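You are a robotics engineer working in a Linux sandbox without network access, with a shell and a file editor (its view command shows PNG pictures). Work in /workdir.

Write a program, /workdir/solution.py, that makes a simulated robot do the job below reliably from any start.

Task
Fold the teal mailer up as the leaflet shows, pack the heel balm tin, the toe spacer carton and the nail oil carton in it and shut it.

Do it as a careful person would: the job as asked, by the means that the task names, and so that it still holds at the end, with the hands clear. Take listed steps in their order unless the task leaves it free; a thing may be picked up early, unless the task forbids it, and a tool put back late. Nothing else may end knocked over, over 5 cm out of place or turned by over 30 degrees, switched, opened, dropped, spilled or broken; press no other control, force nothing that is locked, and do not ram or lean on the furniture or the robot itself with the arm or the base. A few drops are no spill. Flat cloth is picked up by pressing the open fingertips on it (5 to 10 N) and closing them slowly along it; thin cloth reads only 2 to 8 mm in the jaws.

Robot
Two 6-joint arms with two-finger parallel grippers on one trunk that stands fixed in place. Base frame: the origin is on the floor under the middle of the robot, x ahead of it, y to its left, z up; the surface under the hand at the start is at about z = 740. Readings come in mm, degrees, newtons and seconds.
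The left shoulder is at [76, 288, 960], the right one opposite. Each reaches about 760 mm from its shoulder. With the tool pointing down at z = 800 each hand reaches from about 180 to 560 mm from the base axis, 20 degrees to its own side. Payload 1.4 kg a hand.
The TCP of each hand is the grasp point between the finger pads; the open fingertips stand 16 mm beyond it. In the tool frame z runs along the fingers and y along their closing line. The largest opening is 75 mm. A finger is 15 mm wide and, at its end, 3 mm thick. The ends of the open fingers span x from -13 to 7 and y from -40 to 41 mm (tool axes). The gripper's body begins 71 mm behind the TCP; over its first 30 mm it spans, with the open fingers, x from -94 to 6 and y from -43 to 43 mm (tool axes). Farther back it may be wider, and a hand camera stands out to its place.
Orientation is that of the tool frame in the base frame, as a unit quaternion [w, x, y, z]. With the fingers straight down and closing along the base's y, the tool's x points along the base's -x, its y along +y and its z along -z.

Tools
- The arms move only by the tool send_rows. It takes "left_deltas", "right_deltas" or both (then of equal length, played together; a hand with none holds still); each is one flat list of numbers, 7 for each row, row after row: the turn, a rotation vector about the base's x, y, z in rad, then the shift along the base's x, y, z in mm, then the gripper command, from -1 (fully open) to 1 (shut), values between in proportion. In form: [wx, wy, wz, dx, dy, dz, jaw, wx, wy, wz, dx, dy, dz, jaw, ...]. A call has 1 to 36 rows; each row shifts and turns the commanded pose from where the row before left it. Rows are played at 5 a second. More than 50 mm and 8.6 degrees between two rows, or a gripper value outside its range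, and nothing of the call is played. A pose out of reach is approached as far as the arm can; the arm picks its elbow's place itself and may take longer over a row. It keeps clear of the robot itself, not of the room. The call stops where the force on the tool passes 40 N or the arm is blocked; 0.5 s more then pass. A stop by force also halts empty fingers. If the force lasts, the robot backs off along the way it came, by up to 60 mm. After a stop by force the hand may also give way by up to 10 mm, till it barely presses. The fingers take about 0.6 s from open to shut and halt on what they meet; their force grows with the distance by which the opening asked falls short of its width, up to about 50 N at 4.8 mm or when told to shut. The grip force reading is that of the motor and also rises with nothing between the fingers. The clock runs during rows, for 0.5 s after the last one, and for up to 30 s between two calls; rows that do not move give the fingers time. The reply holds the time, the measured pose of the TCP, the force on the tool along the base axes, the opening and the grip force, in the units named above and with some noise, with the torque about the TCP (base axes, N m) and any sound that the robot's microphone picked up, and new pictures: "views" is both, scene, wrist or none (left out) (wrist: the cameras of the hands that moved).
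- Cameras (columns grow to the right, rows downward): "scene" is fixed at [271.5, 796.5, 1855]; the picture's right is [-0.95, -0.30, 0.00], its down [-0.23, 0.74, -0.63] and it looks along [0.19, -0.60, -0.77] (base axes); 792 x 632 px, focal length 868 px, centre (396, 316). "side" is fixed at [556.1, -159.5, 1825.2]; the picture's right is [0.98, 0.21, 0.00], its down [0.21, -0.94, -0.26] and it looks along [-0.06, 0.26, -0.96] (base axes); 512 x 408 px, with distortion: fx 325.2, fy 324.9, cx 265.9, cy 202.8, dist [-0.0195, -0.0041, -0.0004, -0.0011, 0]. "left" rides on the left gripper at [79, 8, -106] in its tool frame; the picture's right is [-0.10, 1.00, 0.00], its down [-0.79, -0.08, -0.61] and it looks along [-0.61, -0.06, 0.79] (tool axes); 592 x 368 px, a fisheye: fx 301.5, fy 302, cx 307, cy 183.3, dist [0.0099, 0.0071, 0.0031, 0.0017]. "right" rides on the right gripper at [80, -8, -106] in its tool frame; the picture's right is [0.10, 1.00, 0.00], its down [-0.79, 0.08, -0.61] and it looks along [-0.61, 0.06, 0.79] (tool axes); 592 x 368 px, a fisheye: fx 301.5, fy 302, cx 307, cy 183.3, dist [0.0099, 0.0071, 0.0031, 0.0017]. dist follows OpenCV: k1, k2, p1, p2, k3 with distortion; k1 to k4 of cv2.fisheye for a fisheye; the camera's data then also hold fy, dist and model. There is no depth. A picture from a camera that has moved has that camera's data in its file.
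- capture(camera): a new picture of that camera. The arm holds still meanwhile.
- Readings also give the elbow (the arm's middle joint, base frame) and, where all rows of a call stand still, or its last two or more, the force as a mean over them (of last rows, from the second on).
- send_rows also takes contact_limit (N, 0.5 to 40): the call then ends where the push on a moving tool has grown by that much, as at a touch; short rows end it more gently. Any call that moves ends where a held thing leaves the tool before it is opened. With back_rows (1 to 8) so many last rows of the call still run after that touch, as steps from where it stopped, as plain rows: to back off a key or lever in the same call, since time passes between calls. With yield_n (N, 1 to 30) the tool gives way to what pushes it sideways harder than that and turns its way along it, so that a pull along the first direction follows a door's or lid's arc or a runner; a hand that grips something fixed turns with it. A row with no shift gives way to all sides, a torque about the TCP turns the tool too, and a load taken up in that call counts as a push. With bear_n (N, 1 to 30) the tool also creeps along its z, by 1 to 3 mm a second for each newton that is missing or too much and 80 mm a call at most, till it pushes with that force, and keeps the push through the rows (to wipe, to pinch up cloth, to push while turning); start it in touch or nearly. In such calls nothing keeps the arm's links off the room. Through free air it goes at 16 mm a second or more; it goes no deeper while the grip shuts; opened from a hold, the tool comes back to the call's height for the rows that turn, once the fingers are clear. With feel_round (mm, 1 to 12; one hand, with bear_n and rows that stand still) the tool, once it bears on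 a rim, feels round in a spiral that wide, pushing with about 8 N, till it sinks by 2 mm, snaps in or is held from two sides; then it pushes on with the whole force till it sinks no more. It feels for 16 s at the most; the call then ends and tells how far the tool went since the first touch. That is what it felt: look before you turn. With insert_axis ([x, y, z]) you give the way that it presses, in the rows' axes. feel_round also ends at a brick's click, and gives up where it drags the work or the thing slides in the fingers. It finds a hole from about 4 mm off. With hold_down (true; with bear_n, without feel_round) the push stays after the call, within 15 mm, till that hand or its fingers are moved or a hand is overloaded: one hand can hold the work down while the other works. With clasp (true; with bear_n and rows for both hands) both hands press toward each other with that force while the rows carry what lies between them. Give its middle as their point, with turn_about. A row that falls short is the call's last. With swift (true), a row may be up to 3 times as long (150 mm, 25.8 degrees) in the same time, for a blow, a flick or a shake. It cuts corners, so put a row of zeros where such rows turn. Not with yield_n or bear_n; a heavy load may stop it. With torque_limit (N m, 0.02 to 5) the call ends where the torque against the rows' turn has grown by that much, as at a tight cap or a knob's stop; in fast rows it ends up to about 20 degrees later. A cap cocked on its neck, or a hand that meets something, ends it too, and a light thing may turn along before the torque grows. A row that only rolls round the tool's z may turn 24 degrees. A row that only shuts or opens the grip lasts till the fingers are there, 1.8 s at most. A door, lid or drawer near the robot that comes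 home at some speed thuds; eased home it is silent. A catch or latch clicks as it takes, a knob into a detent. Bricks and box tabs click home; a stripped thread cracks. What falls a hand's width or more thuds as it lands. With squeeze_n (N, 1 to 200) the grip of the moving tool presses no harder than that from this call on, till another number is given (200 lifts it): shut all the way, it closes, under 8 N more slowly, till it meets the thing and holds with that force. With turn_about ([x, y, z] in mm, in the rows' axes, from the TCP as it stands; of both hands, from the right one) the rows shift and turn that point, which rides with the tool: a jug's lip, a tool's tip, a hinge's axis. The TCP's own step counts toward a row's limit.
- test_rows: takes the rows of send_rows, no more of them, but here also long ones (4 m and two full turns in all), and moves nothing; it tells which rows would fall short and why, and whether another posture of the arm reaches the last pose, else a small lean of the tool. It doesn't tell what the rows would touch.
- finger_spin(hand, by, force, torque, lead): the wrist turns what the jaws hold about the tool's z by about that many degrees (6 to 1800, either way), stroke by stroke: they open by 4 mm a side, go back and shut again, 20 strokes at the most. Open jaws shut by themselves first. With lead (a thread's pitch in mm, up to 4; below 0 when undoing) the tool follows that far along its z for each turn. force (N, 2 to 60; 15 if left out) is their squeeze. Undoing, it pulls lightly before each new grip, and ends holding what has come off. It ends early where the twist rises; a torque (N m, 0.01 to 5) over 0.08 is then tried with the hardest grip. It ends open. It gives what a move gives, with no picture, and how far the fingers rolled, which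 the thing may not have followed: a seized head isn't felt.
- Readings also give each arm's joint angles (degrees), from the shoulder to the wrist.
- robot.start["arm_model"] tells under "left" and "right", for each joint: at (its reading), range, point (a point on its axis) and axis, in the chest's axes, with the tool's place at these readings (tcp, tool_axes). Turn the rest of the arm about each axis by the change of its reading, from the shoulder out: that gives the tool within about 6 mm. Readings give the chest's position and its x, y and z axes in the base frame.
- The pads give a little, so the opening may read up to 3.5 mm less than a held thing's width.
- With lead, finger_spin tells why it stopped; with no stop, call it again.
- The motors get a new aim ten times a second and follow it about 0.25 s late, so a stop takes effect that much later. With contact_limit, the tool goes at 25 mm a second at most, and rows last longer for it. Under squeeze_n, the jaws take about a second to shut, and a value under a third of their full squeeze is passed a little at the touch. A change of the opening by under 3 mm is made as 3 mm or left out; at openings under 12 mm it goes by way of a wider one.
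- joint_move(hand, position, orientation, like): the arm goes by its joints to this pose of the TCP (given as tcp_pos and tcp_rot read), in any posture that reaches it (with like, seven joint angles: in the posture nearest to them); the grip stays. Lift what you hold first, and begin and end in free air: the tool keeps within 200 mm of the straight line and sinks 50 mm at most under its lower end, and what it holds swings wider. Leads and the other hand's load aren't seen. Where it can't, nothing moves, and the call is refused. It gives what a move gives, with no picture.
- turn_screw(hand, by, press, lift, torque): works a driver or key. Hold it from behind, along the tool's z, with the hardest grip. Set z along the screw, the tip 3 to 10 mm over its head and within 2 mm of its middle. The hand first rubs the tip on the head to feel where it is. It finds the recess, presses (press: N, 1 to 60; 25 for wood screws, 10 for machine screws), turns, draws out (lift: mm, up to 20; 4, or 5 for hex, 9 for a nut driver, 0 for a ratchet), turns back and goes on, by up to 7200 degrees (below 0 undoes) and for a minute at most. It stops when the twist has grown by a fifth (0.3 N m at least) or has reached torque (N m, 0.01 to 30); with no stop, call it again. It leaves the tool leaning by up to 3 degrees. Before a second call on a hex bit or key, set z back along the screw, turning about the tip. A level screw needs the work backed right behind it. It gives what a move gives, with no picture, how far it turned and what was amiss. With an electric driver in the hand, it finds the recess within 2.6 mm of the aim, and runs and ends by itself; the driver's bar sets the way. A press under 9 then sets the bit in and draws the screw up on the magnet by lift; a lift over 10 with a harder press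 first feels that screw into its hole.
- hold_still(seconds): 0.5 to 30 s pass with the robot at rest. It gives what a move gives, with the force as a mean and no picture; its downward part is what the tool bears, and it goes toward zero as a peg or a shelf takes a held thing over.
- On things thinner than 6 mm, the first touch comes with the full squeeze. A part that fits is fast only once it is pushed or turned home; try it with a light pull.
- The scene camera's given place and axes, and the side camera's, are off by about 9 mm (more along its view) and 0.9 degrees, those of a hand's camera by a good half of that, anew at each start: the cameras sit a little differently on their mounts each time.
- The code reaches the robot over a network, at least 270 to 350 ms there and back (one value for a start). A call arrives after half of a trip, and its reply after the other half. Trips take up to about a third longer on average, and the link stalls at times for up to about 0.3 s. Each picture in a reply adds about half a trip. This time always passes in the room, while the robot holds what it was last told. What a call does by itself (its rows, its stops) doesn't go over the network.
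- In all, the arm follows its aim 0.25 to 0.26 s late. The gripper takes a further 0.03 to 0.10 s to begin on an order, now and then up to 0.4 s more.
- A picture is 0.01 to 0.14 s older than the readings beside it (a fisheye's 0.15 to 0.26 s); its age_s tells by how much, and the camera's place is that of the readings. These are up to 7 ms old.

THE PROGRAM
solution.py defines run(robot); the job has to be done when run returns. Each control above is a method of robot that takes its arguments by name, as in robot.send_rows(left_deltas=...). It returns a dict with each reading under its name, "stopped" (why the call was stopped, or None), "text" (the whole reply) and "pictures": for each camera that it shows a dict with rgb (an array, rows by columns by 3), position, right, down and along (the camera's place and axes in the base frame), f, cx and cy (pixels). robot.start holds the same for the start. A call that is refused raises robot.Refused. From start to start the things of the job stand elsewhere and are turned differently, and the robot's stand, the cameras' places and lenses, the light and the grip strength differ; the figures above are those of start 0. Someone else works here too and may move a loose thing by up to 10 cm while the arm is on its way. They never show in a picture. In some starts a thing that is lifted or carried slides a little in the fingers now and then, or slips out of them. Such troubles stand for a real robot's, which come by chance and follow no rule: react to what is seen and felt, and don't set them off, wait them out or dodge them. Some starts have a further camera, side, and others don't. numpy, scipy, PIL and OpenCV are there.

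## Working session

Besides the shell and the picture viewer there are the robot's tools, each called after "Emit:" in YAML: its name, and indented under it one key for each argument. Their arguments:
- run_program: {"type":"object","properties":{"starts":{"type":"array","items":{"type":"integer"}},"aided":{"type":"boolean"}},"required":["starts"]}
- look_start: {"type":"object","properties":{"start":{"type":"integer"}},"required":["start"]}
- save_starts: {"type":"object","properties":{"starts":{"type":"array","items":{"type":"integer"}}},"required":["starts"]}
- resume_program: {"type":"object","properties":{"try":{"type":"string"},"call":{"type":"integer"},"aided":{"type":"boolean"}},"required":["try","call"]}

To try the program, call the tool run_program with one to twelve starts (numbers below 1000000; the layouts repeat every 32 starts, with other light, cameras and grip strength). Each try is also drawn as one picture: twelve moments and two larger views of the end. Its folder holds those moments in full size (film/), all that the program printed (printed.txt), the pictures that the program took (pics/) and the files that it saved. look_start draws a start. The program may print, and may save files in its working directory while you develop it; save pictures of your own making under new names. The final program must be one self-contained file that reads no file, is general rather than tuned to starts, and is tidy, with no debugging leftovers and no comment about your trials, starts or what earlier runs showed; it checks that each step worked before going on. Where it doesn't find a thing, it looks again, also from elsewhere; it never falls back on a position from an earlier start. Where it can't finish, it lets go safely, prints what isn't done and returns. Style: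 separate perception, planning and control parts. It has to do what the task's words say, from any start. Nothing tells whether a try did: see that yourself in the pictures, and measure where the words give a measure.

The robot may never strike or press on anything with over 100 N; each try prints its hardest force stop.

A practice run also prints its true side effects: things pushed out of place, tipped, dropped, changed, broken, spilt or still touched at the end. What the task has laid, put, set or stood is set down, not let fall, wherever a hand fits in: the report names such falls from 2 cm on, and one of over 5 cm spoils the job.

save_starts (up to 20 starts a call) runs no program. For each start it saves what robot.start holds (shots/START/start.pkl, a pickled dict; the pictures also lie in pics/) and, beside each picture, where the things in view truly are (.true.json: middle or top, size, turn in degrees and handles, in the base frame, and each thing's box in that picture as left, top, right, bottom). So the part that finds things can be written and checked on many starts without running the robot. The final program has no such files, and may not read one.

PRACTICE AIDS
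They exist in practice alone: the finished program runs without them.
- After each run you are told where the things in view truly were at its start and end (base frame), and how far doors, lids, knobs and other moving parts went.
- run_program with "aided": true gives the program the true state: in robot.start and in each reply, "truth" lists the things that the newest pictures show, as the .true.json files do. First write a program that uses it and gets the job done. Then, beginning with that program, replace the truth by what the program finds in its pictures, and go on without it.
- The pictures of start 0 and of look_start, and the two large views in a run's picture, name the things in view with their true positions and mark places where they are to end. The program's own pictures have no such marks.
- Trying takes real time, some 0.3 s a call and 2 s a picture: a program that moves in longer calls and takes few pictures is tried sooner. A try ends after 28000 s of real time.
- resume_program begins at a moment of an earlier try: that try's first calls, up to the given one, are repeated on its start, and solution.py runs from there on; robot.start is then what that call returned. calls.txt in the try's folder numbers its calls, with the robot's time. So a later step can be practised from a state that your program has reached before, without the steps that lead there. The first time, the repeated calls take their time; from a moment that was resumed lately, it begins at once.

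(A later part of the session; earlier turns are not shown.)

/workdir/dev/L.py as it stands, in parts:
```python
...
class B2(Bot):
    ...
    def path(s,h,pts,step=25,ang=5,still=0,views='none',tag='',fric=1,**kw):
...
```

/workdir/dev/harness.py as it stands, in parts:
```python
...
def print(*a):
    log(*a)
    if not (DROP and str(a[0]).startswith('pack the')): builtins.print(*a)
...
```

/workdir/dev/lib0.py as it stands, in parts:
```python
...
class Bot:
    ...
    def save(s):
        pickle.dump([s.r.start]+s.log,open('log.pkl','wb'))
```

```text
truly, at the end (base frame, mm): teal mailer middle [362.0, 86.0, 741.0], turned -84.0 degrees; heel balm tin middle [356.0, 146.0, 752.0], turned 161.0 degrees; teal mailer inside top [366.0, 87.0, 743.0], turned -84.0 degrees; toe spacer carton middle [379.0, 32.0, 751.0], turned -173.0 degrees; nail oil carton middle [368.0, 83.0, 752.0], turned -173.0 degrees; teal mailer left wall top middle [351.0, 186.0, 805.0], turned to 81.7 degrees (shut 90.0, open 0.0); teal mailer left outer wall middle [351.0, 189.0, 773.0], turned to 89.6 degrees (shut 90.0, open 0.0); teal mailer left front ear middle [317.0, 182.0, 772.0], turned to 89.5 degrees (shut 90.0, open 0.0); teal mailer left lid wing middle [353.0, 178.0, 779.0], turned to 89.9 degrees (shut 90.0, open 0.0); teal mailer left inner wall middle [352.0, 182.0, 774.0], turned to 97.6 degrees (shut 90.0, open 0.0); teal mailer left back ear middle [385.0, 189.0, 771.0], turned to 89.6 degrees (shut 90.0, open 0.0); order board middle [516.0, -295.0, 744.0], turned -177.0 degrees; teal mailer lid middle [362.0, 86.0, 802.0], turned to 91.1 degrees (shut 90.0, open 0.0); teal mailer front wall middle [301.0, 80.0, 773.0], turned to 89.3 degrees (shut 90.0, open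 0.0); teal mailer tuck flap middle [303.0, 80.0, 772.0], turned to 88.5 degrees (shut 90.0, open 0.0); teal mailer back wall middle [423.0, 93.0, 773.0], turned to 91.1 degrees (shut 90.0, open 0.0)
truly, parts that move: teal mailer right front ear turns from 90 (shut) to 0 (open) degrees: -0 at the start, -13.6 to 167.6 on the way, 89.5 at the end; teal mailer front wall turns from 90 (shut) to 0 (open) degrees: 0 at the start, 0 to 144.4 on the way, 89.3 at the end; teal mailer right outer wall turns from 90 (shut) to 0 (open) degrees: 0 at the start, 0 to 90.4 on the way, 89.6 at the end; teal mailer right wall top turns from 90 (shut) to 0 (open) degrees: 0 at the start, 0 to 97.8 on the way, 87.1 at the end; teal mailer right inner wall turns from 90 (shut) to 0 (open) degrees: 0 at the start, 0 to 111.4 on the way, 92.2 at the end; teal mailer left front ear turns from 90 (shut) to 0 (open) degrees: -0 at the start, -13.6 to 167.3 on the way, 89.5 at the end; teal mailer right back ear turns from 90 (shut) to 0 (open) degrees: 0 at the start, -62.8 to 152.5 on the way, 89.6 at the end; teal mailer back wall turns from 90 (shut) to 0 (open) degrees: -0 at the start, -0 to 159.1 on the way, 91.1 at the end
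The mailer is packed and shut.

start 269: the program ran to its end; ended at 900 s after 392 calls; force stops 0; side effects: none; picture: runs/117_start269/film.png
truly, at the start (base frame, mm): teal mailer middle [446.0, 69.0, 741.0], turned -108.0 degrees; heel balm tin middle [354.0, -211.0, 756.0], turned 172.0 degrees; teal mailer inside top [450.0, 68.0, 743.0], turned -108.0 degrees; toe spacer carton middle [351.0, -292.0, 756.0], turned 178.0 degrees; nail oil carton middle [347.0, -367.0, 757.0], turned -177.0 degrees; order board middle [351.0, -289.0, 744.0], turned 177.0 degrees; teal mailer right front ear middle [319.0, -23.0, 741.0], turned to -0.0 degrees (shut 90.0, open 0.0); teal mailer front wall middle [358.0, 99.0, 741.0], turned to 0.0 degrees (shut 90.0, open 0.0); teal mailer right inner wall middle [381.0, -124.0, 741.0], turned to 0.0 degrees (shut 90.0, open 0.0); teal mailer right outer wall middle [403.0, -59.0, 741.0], turned to 0.0 degrees (shut 90.0, open 0.0); teal mailer right wall top middle [392.0, -92.0, 741.0], turned to 0.0 degrees (shut 90.0, open 0.0); teal mailer left front ear middle [400.0, 219.0, 741.0], turned to -0.0 degrees (shut 90.0, open 0.0); teal mailer right back ear middle [493.0, -81.0, 741.0], turned to 0.0 degrees (shut 90.0, open 0.0); teal mailer back wall middle [534.0, 40.0, 741.0], turned to -0.0 degrees (shut 90.0, open 0.0); teal mailer left outer wall middle [489.0, 197.0, 741.0], turned to 0.0 degrees (shut 90.0, open 0.0); teal mailer left wall top middle [500.0, 230.0, 741.0], turned to 0.0 degrees (shut 90.0, open 0.0)
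truly, at the end (base frame, mm): teal mailer middle [377.0, 74.0, 741.0], turned -85.0 degrees; heel balm tin middle [375.0, 125.0, 752.0], turned -119.0 degrees; teal mailer inside top [381.0, 75.0, 743.0], turned -85.0 degrees; toe spacer carton middle [395.0, 12.0, 751.0], turned -169.0 degrees; nail oil carton middle [385.0, 59.0, 752.0], turned -174.0 degrees; teal mailer left wall top middle [368.0, 174.0, 805.0], turned to 84.5 degrees (shut 90.0, open 0.0); order board middle [350.0, -289.0, 744.0], turned 178.0 degrees; teal mailer left outer wall middle [368.0, 177.0, 773.0], turned to 89.6 degrees (shut 90.0, open 0.0); teal mailer left front ear middle [334.0, 171.0, 772.0], turned to 89.5 degrees (shut 90.0, open 0.0); teal mailer left lid wing middle [369.0, 166.0, 779.0], turned to 90.7 degrees (shut 90.0, open 0.0); teal mailer left inner wall middle [368.0, 170.0, 774.0], turned to 94.8 degrees (shut 90.0, open 0.0); teal mailer left back ear middle [401.0, 177.0, 771.0], turned to 89.6 degrees (shut 90.0, open 0.0); teal mailer lid middle [377.0, 74.0, 802.0], turned to 91.1 degrees (shut 90.0, open 0.0); teal mailer front wall middle [315.0, 69.0, 773.0], turned to 89.3 degrees (shut 90.0, open 0.0); teal mailer tuck flap middle [318.0, 69.0, 772.0], turned to 88.5 degrees (shut 90.0, open 0.0); teal mailer back wall middle [438.0, 80.0, 773.0], turned to 91.1 degrees (shut 90.0, open 0.0)
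truly, parts that move: teal mailer right front ear turns from 90 (shut) to 0 (open) degrees: -0 at the start, -13.5 to 167.5 on the way, 89.5 at the end; teal mailer front wall turns from 90 (shut) to 0 (open) degrees: 0 at the start, 0 to 144.4 on the way, 89.3 at the end; teal mailer right inner wall turns from 90 (shut) to 0 (open) degrees: 0 at the start, 0 to 111.2 on the way, 91.6 at the end; teal mailer right outer wall turns from 90 (shut) to 0 (open) degrees: 0 at the start, 0 to 90.4 on the way, 89.6 at the end; teal mailer right wall top turns from 90 (shut) to 0 (open) degrees: 0 at the start, 0 to 97.8 on the way, 87.8 at the end; teal mailer left front ear turns from 90 (shut) to 0 (open) degrees: -0 at the start, -13.5 to 167.3 on the way, 89.5 at the end; teal mailer right back ear turns from 90 (shut) to 0 (open) degrees: 0 at the start, -74.5 to 153.5 on the way, 89.6 at the end; teal mailer back wall turns from 90 (shut) to 0 (open) degrees: -0 at the start, -0.5 to 161.7 on the way, 91.1 at the end
The mailer is packed and shut.

start 270: the program ran to its end; ended at 922 s after 398 calls; force stops 0; side effects: none; picture: runs/117_start270/film.png
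truly, at the start (base frame, mm): teal mailer middle [333.0, 173.0, 741.0], turned -104.0 degrees; heel balm tin middle [294.0, -322.0, 756.0], turned -15.0 degrees; teal mailer inside top [337.0, 172.0, 743.0], turned -104.0 degrees; toe spacer carton middle [307.0, -242.0, 756.0], turned -9.0 degrees; nail oil carton middle [320.0, -168.0, 757.0], turned -4.0 degrees; order board middle [307.0, -245.0, 744.0], turned -9.0 degrees; teal mailer right outer wall middle [301.0, 42.0, 741.0], turned to 0.0 degrees (shut 90.0, open 0.0); teal mailer right wall top middle [293.0, 8.0, 741.0], turned to 0.0 degrees (shut 90.0, open 0.0); teal mailer back wall middle [424.0, 151.0, 741.0], turned to -0.0 degrees (shut 90.0, open 0.0); teal mailer front wall middle [243.0, 195.0, 741.0], turned to 0.0 degrees (shut 90.0, open 0.0); teal mailer right back ear middle [392.0, 28.0, 741.0], turned to 0.0 degrees (shut 90.0, open 0.0); teal mailer right front ear middle [214.0, 71.0, 741.0], turned to -0.0 degrees (shut 90.0, open 0.0); teal mailer right inner wall middle [285.0, -26.0, 741.0], turned to 0.0 degrees (shut 90.0, open 0.0); teal mailer right lid wing middle [486.0, 17.0, 741.0], turned to 0.0 degrees (shut 90.0, open 0.0); teal mailer lid middle [512.0, 130.0, 741.0], turned to 0.0 degrees (shut 90.0, open 0.0); teal mailer left outer wall middle [365.0, 304.0, 741.0], turned to 0.0 degrees (shut 90.0, open 0.0)
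truly, at the end (base frame, mm): teal mailer middle [374.0, 80.0, 741.0], turned -86.0 degrees; heel balm tin middle [372.0, 138.0, 752.0], turned 81.0 degrees; toe spacer carton middle [377.0, 25.0, 751.0], turned 7.0 degrees; nail oil carton middle [372.0, 79.0, 752.0], turned 6.0 degrees; teal mailer left wall top middle [366.0, 180.0, 805.0], turned to 83.5 degrees (shut 90.0, open 0.0); teal mailer left outer wall middle [366.0, 183.0, 773.0], turned to 89.6 degrees (shut 90.0, open 0.0); order board middle [307.0, -245.0, 744.0], turned -9.0 degrees; teal mailer left lid wing middle [367.0, 172.0, 779.0], turned to 90.6 degrees (shut 90.0, open 0.0); teal mailer left front ear middle [332.0, 178.0, 772.0], turned to 89.5 degrees (shut 90.0, open 0.0); teal mailer left inner wall middle [366.0, 176.0, 774.0], turned to 95.8 degrees (shut 90.0, open 0.0); teal mailer left back ear middle [399.0, 183.0, 771.0], turned to 89.6 degrees (shut 90.0, open 0.0); teal mailer lid middle [374.0, 80.0, 802.0], turned to 91.1 degrees (shut 90.0, open 0.0); teal mailer front wall middle [312.0, 76.0, 773.0], turned to 89.2 degrees (shut 90.0, open 0.0); teal mailer tuck flap middle [315.0, 76.0, 772.0], turned to 88.5 degrees (shut 90.0, open 0.0); teal mailer back wall middle [434.0, 85.0, 773.0], turned to 91.1 degrees (shut 90.0, open 0.0); teal mailer right wall top middle [381.0, -20.0, 805.0], turned to 86.5 degrees (shut 90.0, open 0.0)
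truly, parts that move: teal mailer right outer wall turns from 90 (shut) to 0 (open) degrees: 0 at the start, 0 to 90.4 on the way, 89.6 at the end; teal mailer right wall top turns from 90 (shut) to 0 (open) degrees: 0 at the start, 0 to 91.8 on the way, 86.5 at the end; teal mailer back wall turns from 90 (shut) to 0 (open) degrees: -0 at the start, -0 to 159.7 on the way, 91.1 at the end; teal mailer front wall turns from 90 (shut) to 0 (open) degrees: 0 at the start, 0 to 144.2 on the way, 89.2 at the end; teal mailer right back ear turns from 90 (shut) to 0 (open) degrees: 0 at the start, -64.4 to 154.9 on the way, 89.5 at the end; teal mailer right front ear turns from 90 (shut) to 0 (open) degrees: -0 at the start, -13.2 to 170.7 on the way, 89.5 at the end; teal mailer right inner wall turns from 90 (shut) to 0 (open) degrees: 0 at the start, 0 to 111.2 on the way, 92.8 at the end; teal mailer right lid wing turns from 90 (shut) to 0 (open) degrees: 0 at the start, 0 to 172 on the way, 90.9 at the end
The mailer is packed and shut.

start 271: the program ran to its end; ended at 931 s after 417 calls; force stops 0; side effects: none; picture: runs/117_start271/film.png
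truly, at the start (base frame, mm): teal mailer middle [435.0, 121.0, 741.0], turned -115.0 degrees; heel balm tin middle [565.0, -183.0, 756.0], turned 108.0 degrees; teal mailer inside top [439.0, 119.0, 743.0], turned -115.0 degrees; toe spacer carton middle [490.0, -215.0, 756.0], turned 113.0 degrees; nail oil carton middle [421.0, -244.0, 757.0], turned 118.0 degrees; teal mailer right front ear middle [299.0, 43.0, 741.0], turned to -0.0 degrees (shut 90.0, open 0.0); teal mailer front wall middle [351.0, 160.0, 741.0], turned to 0.0 degrees (shut 90.0, open 0.0); teal mailer right outer wall middle [379.0, -2.0, 741.0], turned to 0.0 degrees (shut 90.0, open 0.0); teal mailer right wall top middle [364.0, -34.0, 741.0], turned to 0.0 degrees (shut 90.0, open 0.0); teal mailer right inner wall middle [350.0, -65.0, 741.0], turned to 0.0 degrees (shut 90.0, open 0.0); teal mailer right back ear middle [465.0, -34.0, 741.0], turned to 0.0 degrees (shut 90.0, open 0.0); teal mailer back wall middle [520.0, 81.0, 741.0], turned to -0.0 degrees (shut 90.0, open 0.0); teal mailer left front ear middle [406.0, 275.0, 741.0], turned to -0.0 degrees (shut 90.0, open 0.0); teal mailer left outer wall middle [492.0, 243.0, 741.0], turned to 0.0 degrees (shut 90.0, open 0.0); order board middle [493.0, -214.0, 744.0], turned 113.0 degrees; teal mailer left wall top middle [507.0, 275.0, 741.0], turned to 0.0 degrees (shut 90.0, open 0.0)
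truly, at the end (base frame, mm): teal mailer middle [382.0, 85.0, 741.0], turned -84.0 degrees; heel balm tin middle [380.0, 142.0, 752.0], turned 176.0 degrees; toe spacer carton middle [392.0, 29.0, 751.0], turned -173.0 degrees; nail oil carton middle [389.0, 77.0, 752.0], turned -174.0 degrees; teal mailer left wall top middle [372.0, 184.0, 805.0], turned to 87.3 degrees (shut 90.0, open 0.0); teal mailer left outer wall middle [371.0, 188.0, 773.0], turned to 89.6 degrees (shut 90.0, open 0.0); teal mailer left front ear middle [337.0, 181.0, 772.0], turned to 89.5 degrees (shut 90.0, open 0.0); teal mailer left lid wing middle [373.0, 176.0, 779.0], turned to 91.2 degrees (shut 90.0, open 0.0); teal mailer left inner wall middle [372.0, 181.0, 774.0], turned to 92.1 degrees (shut 90.0, open 0.0); teal mailer left back ear middle [405.0, 188.0, 771.0], turned to 89.6 degrees (shut 90.0, open 0.0); order board middle [493.0, -214.0, 744.0], turned 113.0 degrees; teal mailer lid middle [382.0, 85.0, 802.0], turned to 91.2 degrees (shut 90.0, open 0.0); teal mailer front wall middle [320.0, 78.0, 773.0], turned to 89.3 degrees (shut 90.0, open 0.0); teal mailer tuck flap middle [323.0, 79.0, 772.0], turned to 88.4 degrees (shut 90.0, open 0.0); teal mailer back wall middle [443.0, 91.0, 773.0], turned to 91.0 degrees (shut 90.0, open 0.0); teal mailer right wall top middle [392.0, -15.0, 805.0], turned to 89.4 degrees (shut 90.0, open 0.0)
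truly, parts that move: teal mailer right front ear turns from 90 (shut) to 0 (open) degrees: -0 at the start, -14.8 to 165.1 on the way, 89.5 at the end; teal mailer front wall turns from 90 (shut) to 0 (open) degrees: 0 at the start, 0 to 145.1 on the way, 89.3 at the end; teal mailer right outer wall turns from 90 (shut) to 0 (open) degrees: 0 at the start, 0 to 90.4 on the way, 89.6 at the end; teal mailer right wall top turns from 90 (shut) to 0 (open) degrees: 0 at the start, 0 to 95.2 on the way, 89.4 at the end; teal mailer right inner wall turns from 90 (shut) to 0 (open) degrees: 0 at the start, 0 to 111.8 on the way, 90 at the end; teal mailer right back ear turns from 90 (shut) to 0 (open) degrees: 0 at the start, -57.8 to 153 on the way, 89.5 at the end; teal mailer back wall turns from 90 (shut) to 0 (open) degrees: -0 at the start, -0.5 to 157.6 on the way, 91 at the end; teal mailer left front ear turns from 90 (shut) to 0 (open) degrees: -0 at the start, -14.8 to 165.4 on the way, 89.5 at the end
pack the toe spacer carton: the toe spacer carton has moved
The mailer is packed and shut.

start 272: the program ran to its end; ended at 936 s after 386 calls; force stops 0; side effects: none; picture: runs/117_start272/film.png
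truly, at the start (base frame, mm): teal mailer middle [390.0, 177.0, 741.0], turned -86.0 degrees; heel balm tin middle [477.0, -246.0, 756.0], turned 48.0 degrees; teal mailer inside top [394.0, 178.0, 743.0], turned -86.0 degrees; toe spacer carton middle [412.0, -197.0, 756.0], turned 53.0 degrees; nail oil carton middle [352.0, -152.0, 757.0], turned 58.0 degrees; teal mailer front wall middle [297.0, 171.0, 741.0], turned to 0.0 degrees (shut 90.0, open 0.0); teal mailer right front ear middle [306.0, 44.0, 741.0], turned to -0.0 degrees (shut 90.0, open 0.0); teal mailer right outer wall middle [398.0, 43.0, 741.0], turned to 0.0 degrees (shut 90.0, open 0.0); teal mailer right wall top middle [401.0, 8.0, 741.0], turned to 0.0 degrees (shut 90.0, open 0.0); teal mailer right inner wall middle [403.0, -26.0, 741.0], turned to 0.0 degrees (shut 90.0, open 0.0); teal mailer left front ear middle [290.0, 299.0, 741.0], turned to -0.0 degrees (shut 90.0, open 0.0); teal mailer back wall middle [482.0, 184.0, 741.0], turned to -0.0 degrees (shut 90.0, open 0.0); teal mailer right back ear middle [489.0, 56.0, 741.0], turned to 0.0 degrees (shut 90.0, open 0.0); teal mailer left outer wall middle [381.0, 312.0, 741.0], turned to 0.0 degrees (shut 90.0, open 0.0); teal mailer left wall top middle [378.0, 347.0, 741.0], turned to 0.0 degrees (shut 90.0, open 0.0); teal mailer left back ear middle [473.0, 311.0, 741.0], turned to 0.0 degrees (shut 90.0, open 0.0)
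truly, at the end (base frame, mm): teal mailer middle [377.0, 89.0, 741.0], turned -85.0 degrees; heel balm tin middle [371.0, 144.0, 752.0], turned 12.0 degrees; toe spacer carton middle [383.0, 34.0, 751.0], turned 6.0 degrees; nail oil carton middle [379.0, 93.0, 752.0], turned 6.0 degrees; teal mailer left wall top middle [368.0, 189.0, 805.0], turned to 86.0 degrees (shut 90.0, open 0.0); teal mailer left outer wall middle [367.0, 192.0, 773.0], turned to 89.6 degrees (shut 90.0, open 0.0); teal mailer left front ear middle [333.0, 186.0, 772.0], turned to 89.5 degrees (shut 90.0, open 0.0); teal mailer left lid wing middle [369.0, 180.0, 779.0], turned to 90.9 degrees (shut 90.0, open 0.0); teal mailer left inner wall middle [368.0, 185.0, 774.0], turned to 93.3 degrees (shut 90.0, open 0.0); teal mailer left back ear middle [401.0, 192.0, 771.0], turned to 89.6 degrees (shut 90.0, open 0.0); order board middle [415.0, -199.0, 744.0], turned 53.0 degrees; teal mailer lid middle [377.0, 89.0, 802.0], turned to 91.3 degrees (shut 90.0, open 0.0); teal mailer front wall middle [315.0, 84.0, 773.0], turned to 89.4 degrees (shut 90.0, open 0.0); teal mailer tuck flap middle [318.0, 84.0, 772.0], turned to 88.3 degrees (shut 90.0, open 0.0); teal mailer back wall middle [437.0, 94.0, 773.0], turned to 90.9 degrees (shut 90.0, open 0.0); teal mailer right wall top middle [386.0, -11.0, 805.0], turned to 83.0 degrees (shut 90.0, open 0.0)
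truly, parts that move: teal mailer front wall turns from 90 (shut) to 0 (open) degrees: 0 at the start, 0 to 144.6 on the way, 89.4 at the end; teal mailer right front ear turns from 90 (shut) to 0 (open) degrees: -0 at the start, -14 to 170.3 on the way, 89.5 at the end; teal mailer right outer wall turns from 90 (shut) to 0 (open) degrees: 0 at the start, 0 to 90.4 on the way, 89.6 at the end; teal mailer right wall top turns from 90 (shut) to 0 (open) degrees: 0 at the start, 0 to 90.5 on the way, 83 at the end; teal mailer right inner wall turns from 90 (shut) to 0 (open) degrees: 0 at the start, 0 to 110 on the way, 96.3 at the end; teal mailer left front ear turns from 90 (shut) to 0 (open) degrees: -0 at the start, -14 to 166.8 on the way, 89.5 at the end; teal mailer back wall turns from 90 (shut) to 0 (open) degrees: -0 at the start, -0.3 to 161.2 on the way, 90.9 at the end; teal mailer right back ear turns from 90 (shut) to 0 (open) degrees: 0 at the start, -70.2 to 154.4 on the way, 89.6 at the end
The mailer is packed and shut.

start 273: the program ran to its end; ended at 969 s after 419 calls; force stops 0; side effects: none; picture: runs/117_start273/film.png
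truly, at the start (base frame, mm): teal mailer middle [461.0, 253.0, 741.0], turned -126.0 degrees; heel balm tin middle [540.0, -80.0, 756.0], turned 113.0 degrees; teal mailer inside top [464.0, 250.0, 743.0], turned -126.0 degrees; toe spacer carton middle [468.0, -118.0, 756.0], turned 118.0 degrees; nail oil carton middle [402.0, -153.0, 757.0], turned 123.0 degrees; teal mailer right front ear middle [312.0, 203.0, 741.0], turned to -0.0 degrees (shut 90.0, open 0.0); teal mailer right outer wall middle [382.0, 143.0, 741.0], turned to 0.0 degrees (shut 90.0, open 0.0); teal mailer right wall top middle [362.0, 115.0, 741.0], turned to 0.0 degrees (shut 90.0, open 0.0); teal mailer right inner wall middle [342.0, 87.0, 741.0], turned to 0.0 degrees (shut 90.0, open 0.0); teal mailer front wall middle [385.0, 307.0, 741.0], turned to 0.0 degrees (shut 90.0, open 0.0); teal mailer right back ear middle [461.0, 96.0, 741.0], turned to 0.0 degrees (shut 90.0, open 0.0); teal mailer back wall middle [536.0, 198.0, 741.0], turned to -0.0 degrees (shut 90.0, open 0.0); teal mailer left front ear middle [460.0, 410.0, 741.0], turned to -0.0 degrees (shut 90.0, open 0.0); teal mailer right lid wing middle [544.0, 51.0, 741.0], turned to 0.0 degrees (shut 90.0, open 0.0); teal mailer left outer wall middle [539.0, 362.0, 741.0], turned to 0.0 degrees (shut 90.0, open 0.0); teal mailer lid middle [610.0, 145.0, 741.0], turned to 0.0 degrees (shut 90.0, open 0.0)
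truly, at the end (base frame, mm): teal mailer middle [383.0, 129.0, 741.0], turned -87.0 degrees; heel balm tin middle [381.0, 181.0, 752.0], turned 148.0 degrees; toe spacer carton middle [389.0, 72.0, 751.0], turned 3.0 degrees; nail oil carton middle [388.0, 122.0, 752.0], turned 4.0 degrees; teal mailer left wall top middle [377.0, 229.0, 805.0], turned to 89.1 degrees (shut 90.0, open 0.0); teal mailer left front ear middle [343.0, 226.0, 772.0], turned to 89.5 degrees (shut 90.0, open 0.0); teal mailer left outer wall middle [377.0, 232.0, 773.0], turned to 89.6 degrees (shut 90.0, open 0.0); teal mailer left lid wing middle [378.0, 220.0, 779.0], turned to 90.0 degrees (shut 90.0, open 0.0); teal mailer left inner wall middle [377.0, 225.0, 774.0], turned to 90.2 degrees (shut 90.0, open 0.0); teal mailer left back ear middle [410.0, 230.0, 771.0], turned to 89.6 degrees (shut 90.0, open 0.0); teal mailer lid middle [383.0, 129.0, 802.0], turned to 91.1 degrees (shut 90.0, open 0.0); teal mailer front wall middle [321.0, 125.0, 773.0], turned to 89.3 degrees (shut 90.0, open 0.0); teal mailer tuck flap middle [324.0, 125.0, 772.0], turned to 88.5 degrees (shut 90.0, open 0.0); teal mailer back wall middle [444.0, 132.0, 773.0], turned to 91.1 degrees (shut 90.0, open 0.0); teal mailer right wall top middle [389.0, 29.0, 805.0], turned to 88.4 degrees (shut 90.0, open 0.0); order board middle [471.0, -116.0, 744.0], turned 118.0 degrees
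truly, parts that move: teal mailer right front ear turns from 90 (shut) to 0 (open) degrees: -0 at the start, -14.1 to 168.4 on the way, 89.5 at the end; teal mailer right outer wall turns from 90 (shut) to 0 (open) degrees: 0 at the start, 0 to 90.4 on the way, 89.6 at the end; teal mailer right wall top turns from 90 (shut) to 0 (open) degrees: 0 at the start, 0 to 96.4 on the way, 88.4 at the end; teal mailer right inner wall turns from 90 (shut) to 0 (open) degrees: 0 at the start, 0 to 111 on the way, 91 at the end; teal mailer front wall turns from 90 (shut) to 0 (open) degrees: 0 at the start, 0 to 144.8 on the way, 89.3 at the end; teal mailer right back ear turns from 90 (shut) to 0 (open) degrees: 0 at the start, -52.3 to 156.8 on the way, 89.5 at the end; teal mailer back wall turns from 90 (shut) to 0 (open) degrees: -0 at the start, -0.1 to 155.7 on the way, 91.1 at the end; teal mailer left front ear turns from 90 (shut) to 0 (open) degrees: -0 at the start, -14.1 to 164.4 on the way, 89.5 at the end
The mailer is packed and shut.

start 274: the program ran to its end; ended at 890 s after 376 calls; force stops 0; side effects: none; picture: runs/117_start274/film.png
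truly, at the start (base frame, mm): teal mailer middle [464.0, 138.0, 741.0], turned -92.0 degrees; heel balm tin middle [558.0, -162.0, 756.0], turned 170.0 degrees; teal mailer inside top [468.0, 138.0, 743.0], turned -92.0 degrees; toe spacer carton middle [551.0, -243.0, 756.0], turned 175.0 degrees; nail oil carton middle [545.0, -317.0, 757.0], turned -180.0 degrees; teal mailer right front ear middle [368.0, 14.0, 741.0], turned to 0.0 degrees (shut 90.0, open 0.0); teal mailer front wall middle [372.0, 142.0, 741.0], turned to 0.0 degrees (shut 90.0, open 0.0); teal mailer right outer wall middle [459.0, 3.0, 741.0], turned to 0.0 degrees (shut 90.0, open 0.0); teal mailer right wall top middle [458.0, -31.0, 741.0], turned to 0.0 degrees (shut 90.0, open 0.0); teal mailer right inner wall middle [457.0, -66.0, 741.0], turned to 0.0 degrees (shut 90.0, open 0.0); teal mailer left front ear middle [377.0, 269.0, 741.0], turned to 0.0 degrees (shut 90.0, open 0.0); teal mailer right back ear middle [551.0, 8.0, 741.0], turned to 0.0 degrees (shut 90.0, open 0.0); teal mailer back wall middle [557.0, 135.0, 741.0], turned to -0.0 degrees (shut 90.0, open 0.0); teal mailer left outer wall middle [469.0, 273.0, 741.0], turned to 0.0 degrees (shut 90.0, open 0.0); teal mailer left wall top middle [471.0, 308.0, 741.0], turned to 0.0 degrees (shut 90.0, open 0.0); teal mailer left back ear middle [561.0, 262.0, 741.0], turned to 0.0 degrees (shut 90.0, open 0.0)
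truly, at the end (base frame, mm): teal mailer middle [404.0, 73.0, 741.0], turned -87.0 degrees; heel balm tin middle [406.0, 133.0, 752.0], turned -149.0 degrees; toe spacer carton middle [418.0, 16.0, 751.0], turned -176.0 degrees; nail oil carton middle [414.0, 67.0, 752.0], turned -176.0 degrees; teal mailer left wall top middle [399.0, 173.0, 805.0], turned to 89.7 degrees (shut 90.0, open 0.0); teal mailer left front ear middle [365.0, 171.0, 772.0], turned to 89.5 degrees (shut 90.0, open 0.0); teal mailer left outer wall middle [399.0, 176.0, 773.0], turned to 89.6 degrees (shut 90.0, open 0.0); teal mailer left lid wing middle [400.0, 164.0, 779.0], turned to 90.6 degrees (shut 90.0, open 0.0); teal mailer left inner wall middle [400.0, 169.0, 774.0], turned to 89.6 degrees (shut 90.0, open 0.0); teal mailer left back ear middle [433.0, 174.0, 771.0], turned to 89.6 degrees (shut 90.0, open 0.0); order board middle [551.0, -240.0, 744.0], turned 175.0 degrees; teal mailer lid middle [405.0, 73.0, 802.0], turned to 91.3 degrees (shut 90.0, open 0.0); teal mailer front wall middle [343.0, 70.0, 773.0], turned to 89.4 degrees (shut 90.0, open 0.0); teal mailer tuck flap middle [346.0, 70.0, 772.0], turned to 88.3 degrees (shut 90.0, open 0.0); teal mailer right wall top middle [409.0, -27.0, 805.0], turned to 80.0 degrees (shut 90.0, open 0.0); teal mailer back wall middle [465.0, 76.0, 773.0], turned to 90.9 degrees (shut 90.0, open 0.0)
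truly, parts that move: teal mailer right front ear turns from 90 (shut) to 0 (open) degrees: 0 at the start, -13.4 to 169.2 on the way, 89.6 at the end; teal mailer front wall turns from 90 (shut) to 0 (open) degrees: 0 at the start, 0 to 144.3 on the way, 89.4 at the end; teal mailer right outer wall turns from 90 (shut) to 0 (open) degrees: 0 at the start, 0 to 90.4 on the way, 89.6 at the end; teal mailer right wall top turns from 90 (shut) to 0 (open) degrees: 0 at the start, 0 to 96.3 on the way, 80 at the end; teal mailer right inner wall turns from 90 (shut) to 0 (open) degrees: 0 at the start, 0 to 110 on the way, 99.2 at the end; teal mailer left front ear turns from 90 (shut) to 0 (open) degrees: 0 at the start, -13.4 to 168.5 on the way, 89.5 at the end; teal mailer right back ear turns from 90 (shut) to 0 (open) degrees: 0 at the start, -49.7 to 155.5 on the way, 89.6 at the end; teal mailer back wall turns from 90 (shut) to 0 (open) degrees: -0 at the start, -0.4 to 155.2 on the way, 90.9 at the end
The mailer is packed and shut.
```

```bash
cd /workdir && cmp solution.py final_117.py && echo same && wc -l solution.py && ls runs/117_start266 && ls runs/117_start266/pics | tail -80 && cat runs/117_start266/printed.txt | tail -60
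```

```text
same
2786 solution.py
calls.txt
film
film.png
pics
printed.txt
solution.py
321_right.json
321_right.png
328_scene.json
328_scene.png
329_left.json
329_left.png
330_right.json
330_right.png
331_scene.json
331_scene.png
332_left.json
332_left.png
333_right.json
333_right.png
335_scene.json
335_scene.png
336_right.json
336_right.png
340_scene.json
340_scene.png
341_left.json
341_left.png
348_scene.json
348_scene.png
349_left.json
349_left.png
350_right.json
350_right.png
352_scene.json
352_scene.png
353_left.json
353_left.png
357_scene.json
357_scene.png
358_right.json
358_right.png
365_scene.json
365_scene.png
366_left.json
366_left.png
367_right.json
367_right.png
369_scene.json
369_scene.png
370_right.json
370_right.png
378_scene.json
378_scene.png
379_left.json
379_left.png
380_right.json
380_right.png
382_scene.json
382_scene.png
383_right.json
383_right.png
386_scene.json
386_scene.png
387_left.json
387_left.png
400_scene.json
400_scene.png
401_left.json
401_left.png
402_right.json
402_right.png
405_scene.json
405_scene.png
406_right.json
406_right.png
414_scene.json
414_scene.png
415_right.json
415_right.png
417_scene.json
417_scene.png
418_left.json
418_left.png
419_right.json
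419_right.png
The mailer is packed and shut.
```

View /workdir/runs/117_start266/film.png

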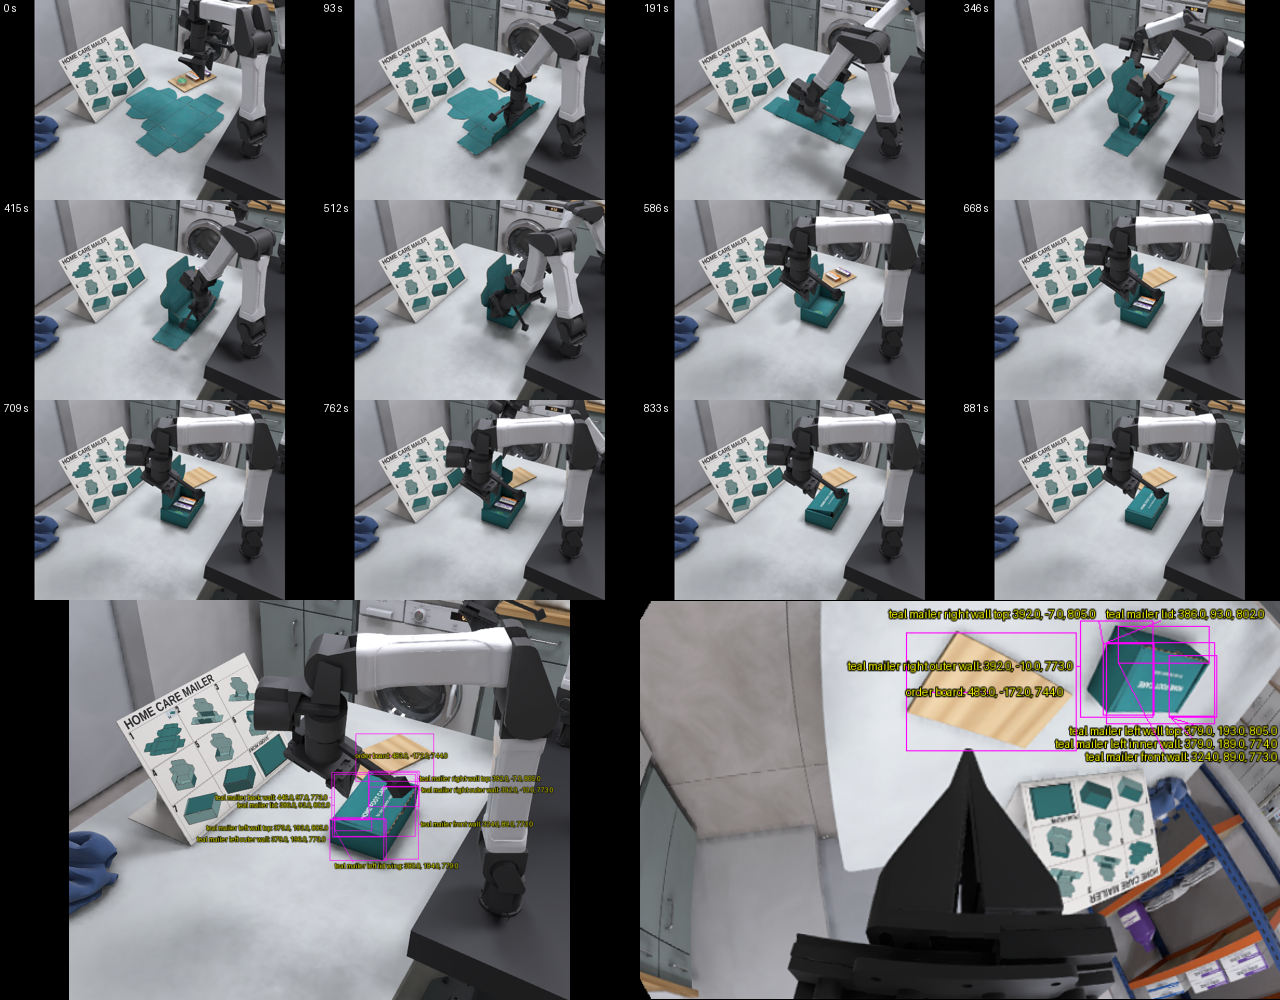

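```bash
cd /workdir && ls runs/117_start266/pics | grep scene.png | tr '\n' ' '; ls runs/117_start266/film
```

```text
000_scene.png 004_scene.png 007_scene.png 012_scene.png 038_scene.png 043_scene.png 055_scene.png 060_scene.png 070_scene.png 075_scene.png 081_scene.png 088_scene.png 092_scene.png 105_scene.png 109_scene.png 119_scene.png 123_scene.png 131_scene.png 138_scene.png 144_scene.png 152_scene.png 159_scene.png 165_scene.png 170_scene.png 174_scene.png 178_scene.png 182_scene.png 187_scene.png 191_scene.png 199_scene.png 203_scene.png 207_scene.png 219_scene.png 226_scene.png 234_scene.png 238_scene.png 249_scene.png 253_scene.png 257_scene.png 266_scene.png 277_scene.png 284_scene.png 287_scene.png 298_scene.png 305_scene.png 308_scene.png 320_scene.png 328_scene.png 331_scene.png 335_scene.png 340_scene.png 348_scene.png 352_scene.png 357_scene.png 365_scene.png 369_scene.png 378_scene.png 382_scene.png 386_scene.png 400_scene.png 405_scene.png 414_scene.png 417_scene.png 00_0s.png
01_93s.png
02_191s.png
03_346s.png
04_415s.png
05_512s.png
06_586s.png
07_668s.png
08_709s.png
09_762s.png
10_833s.png
11_881s.png
```

```bash
cd /workdir && python3 -c "
from PIL import Image, ImageDraw
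import glob,os
fs=[f for f in sorted(glob.glob('runs/117_start266/pics/*_right.png')) if 280<=int(os.path.basename(f)[:3])<=360]
print(fs)
fs=fs[:16]
W,H=444,276
im=Image.new('RGB',(W*4,H*((len(fs)+3)//4)))
for i,f in enumerate(fs):
    a=Image.open(f).convert('RGB').resize((W,H)); ImageDraw.Draw(a).text((4,4),os.path.basename(f),fill=(255,255,0)); im.paste(a,((i%4)*W,(i//4)*H))
im.save('/tmp/check266.png')
"
```

```text
['runs/117_start266/pics/286_right.png', 'runs/117_start266/pics/289_right.png', 'runs/117_start266/pics/291_right.png', 'runs/117_start266/pics/299_right.png', 'runs/117_start266/pics/307_right.png', 'runs/117_start266/pics/310_right.png', 'runs/117_start266/pics/312_right.png', 'runs/117_start266/pics/321_right.png', 'runs/117_start266/pics/330_right.png', 'runs/117_start266/pics/333_right.png', 'runs/117_start266/pics/336_right.png', 'runs/117_start266/pics/350_right.png', 'runs/117_start266/pics/358_right.png']
```

View /tmp/check266.png

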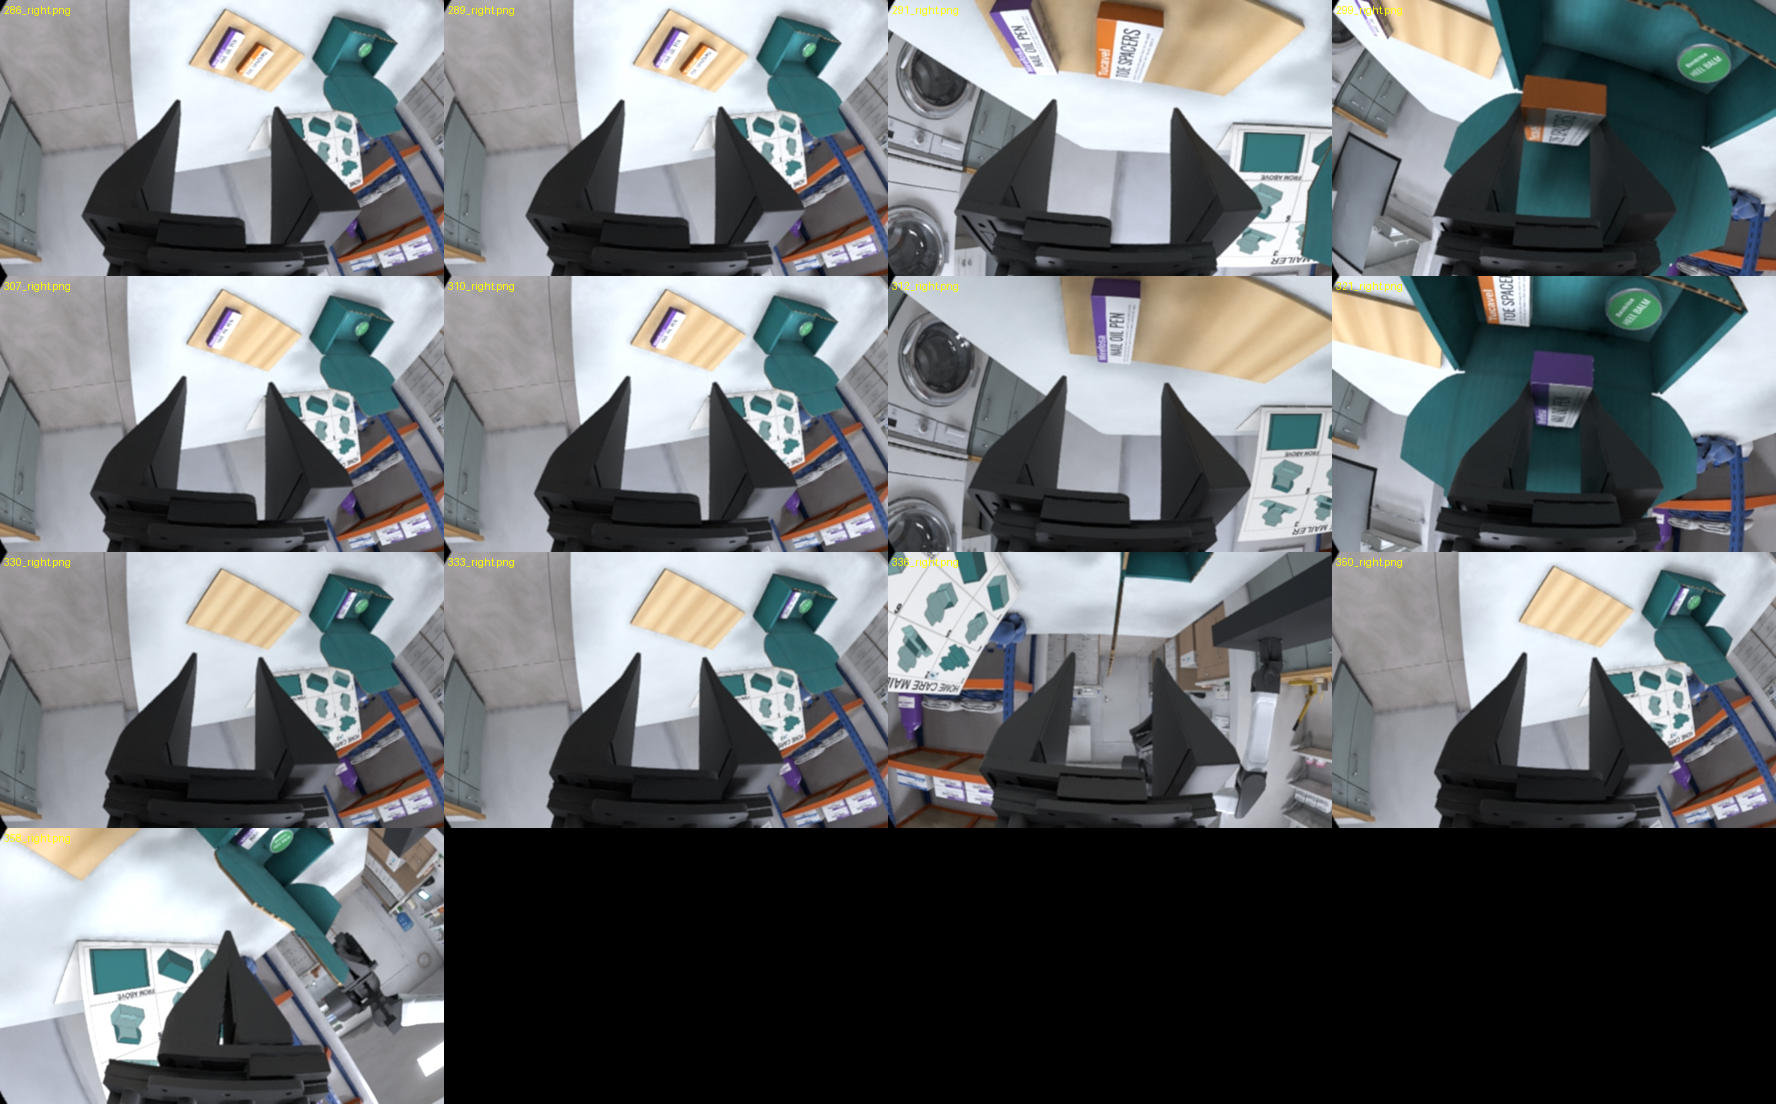

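```bash
cd /workdir && python3 -m py_compile solution.py && cmp solution.py runs/117_start266/solution.py && echo "identical to the tried file"; grep -nE '^(import|from) ' solution.py; echo ---; grep -nEi 'open\(|pickle|imwrite|\.save\(|truth|debug|TODO|start ?[0-9]|earlier run|trial' solution.py; echo ---; grep -n 'print(' solution.py
```

```text
identical to the tried file
7:import collections
8:import copy
9:import itertools
10:import re
11:from functools import partial
13:import cv2
14:import numpy as np
15:from scipy.signal import fftconvolve
---
1180:def tune(start, move, options, enough=10., trials=160):
1195:        for _ in range(trials if names else 0):
1200:            trial = {**choice, **dict(zip(names, varied))}
1201:            new_score, new_least = rate(start, move, trial)
1205:                score, least, choice, values = new_score, new_least, trial, varied
1899:    trial = Rehearsal(m)
1900:    trial.box.place = place
1901:    return tune(trial, pick_up, [dict(item=item, flip=flip) for flip in item.flips])[1]
2322:        back_away(self, **tune(self, back_away, [dict(hand=hand)], trials=40)[0])
---
2478:                    print(f'{name}: {trouble}')
2492:            print(f'laying back the {load.item.name}: {trouble}')
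2517:                print(f'letting go: {trouble}')
2724:            print(f'the {item.name} left the hand over the mailer and is seen nowhere: it may not be packed')
2786:    print('Not done: ' + ', '.join(undone) if undone else 'The mailer is packed and shut.')
```

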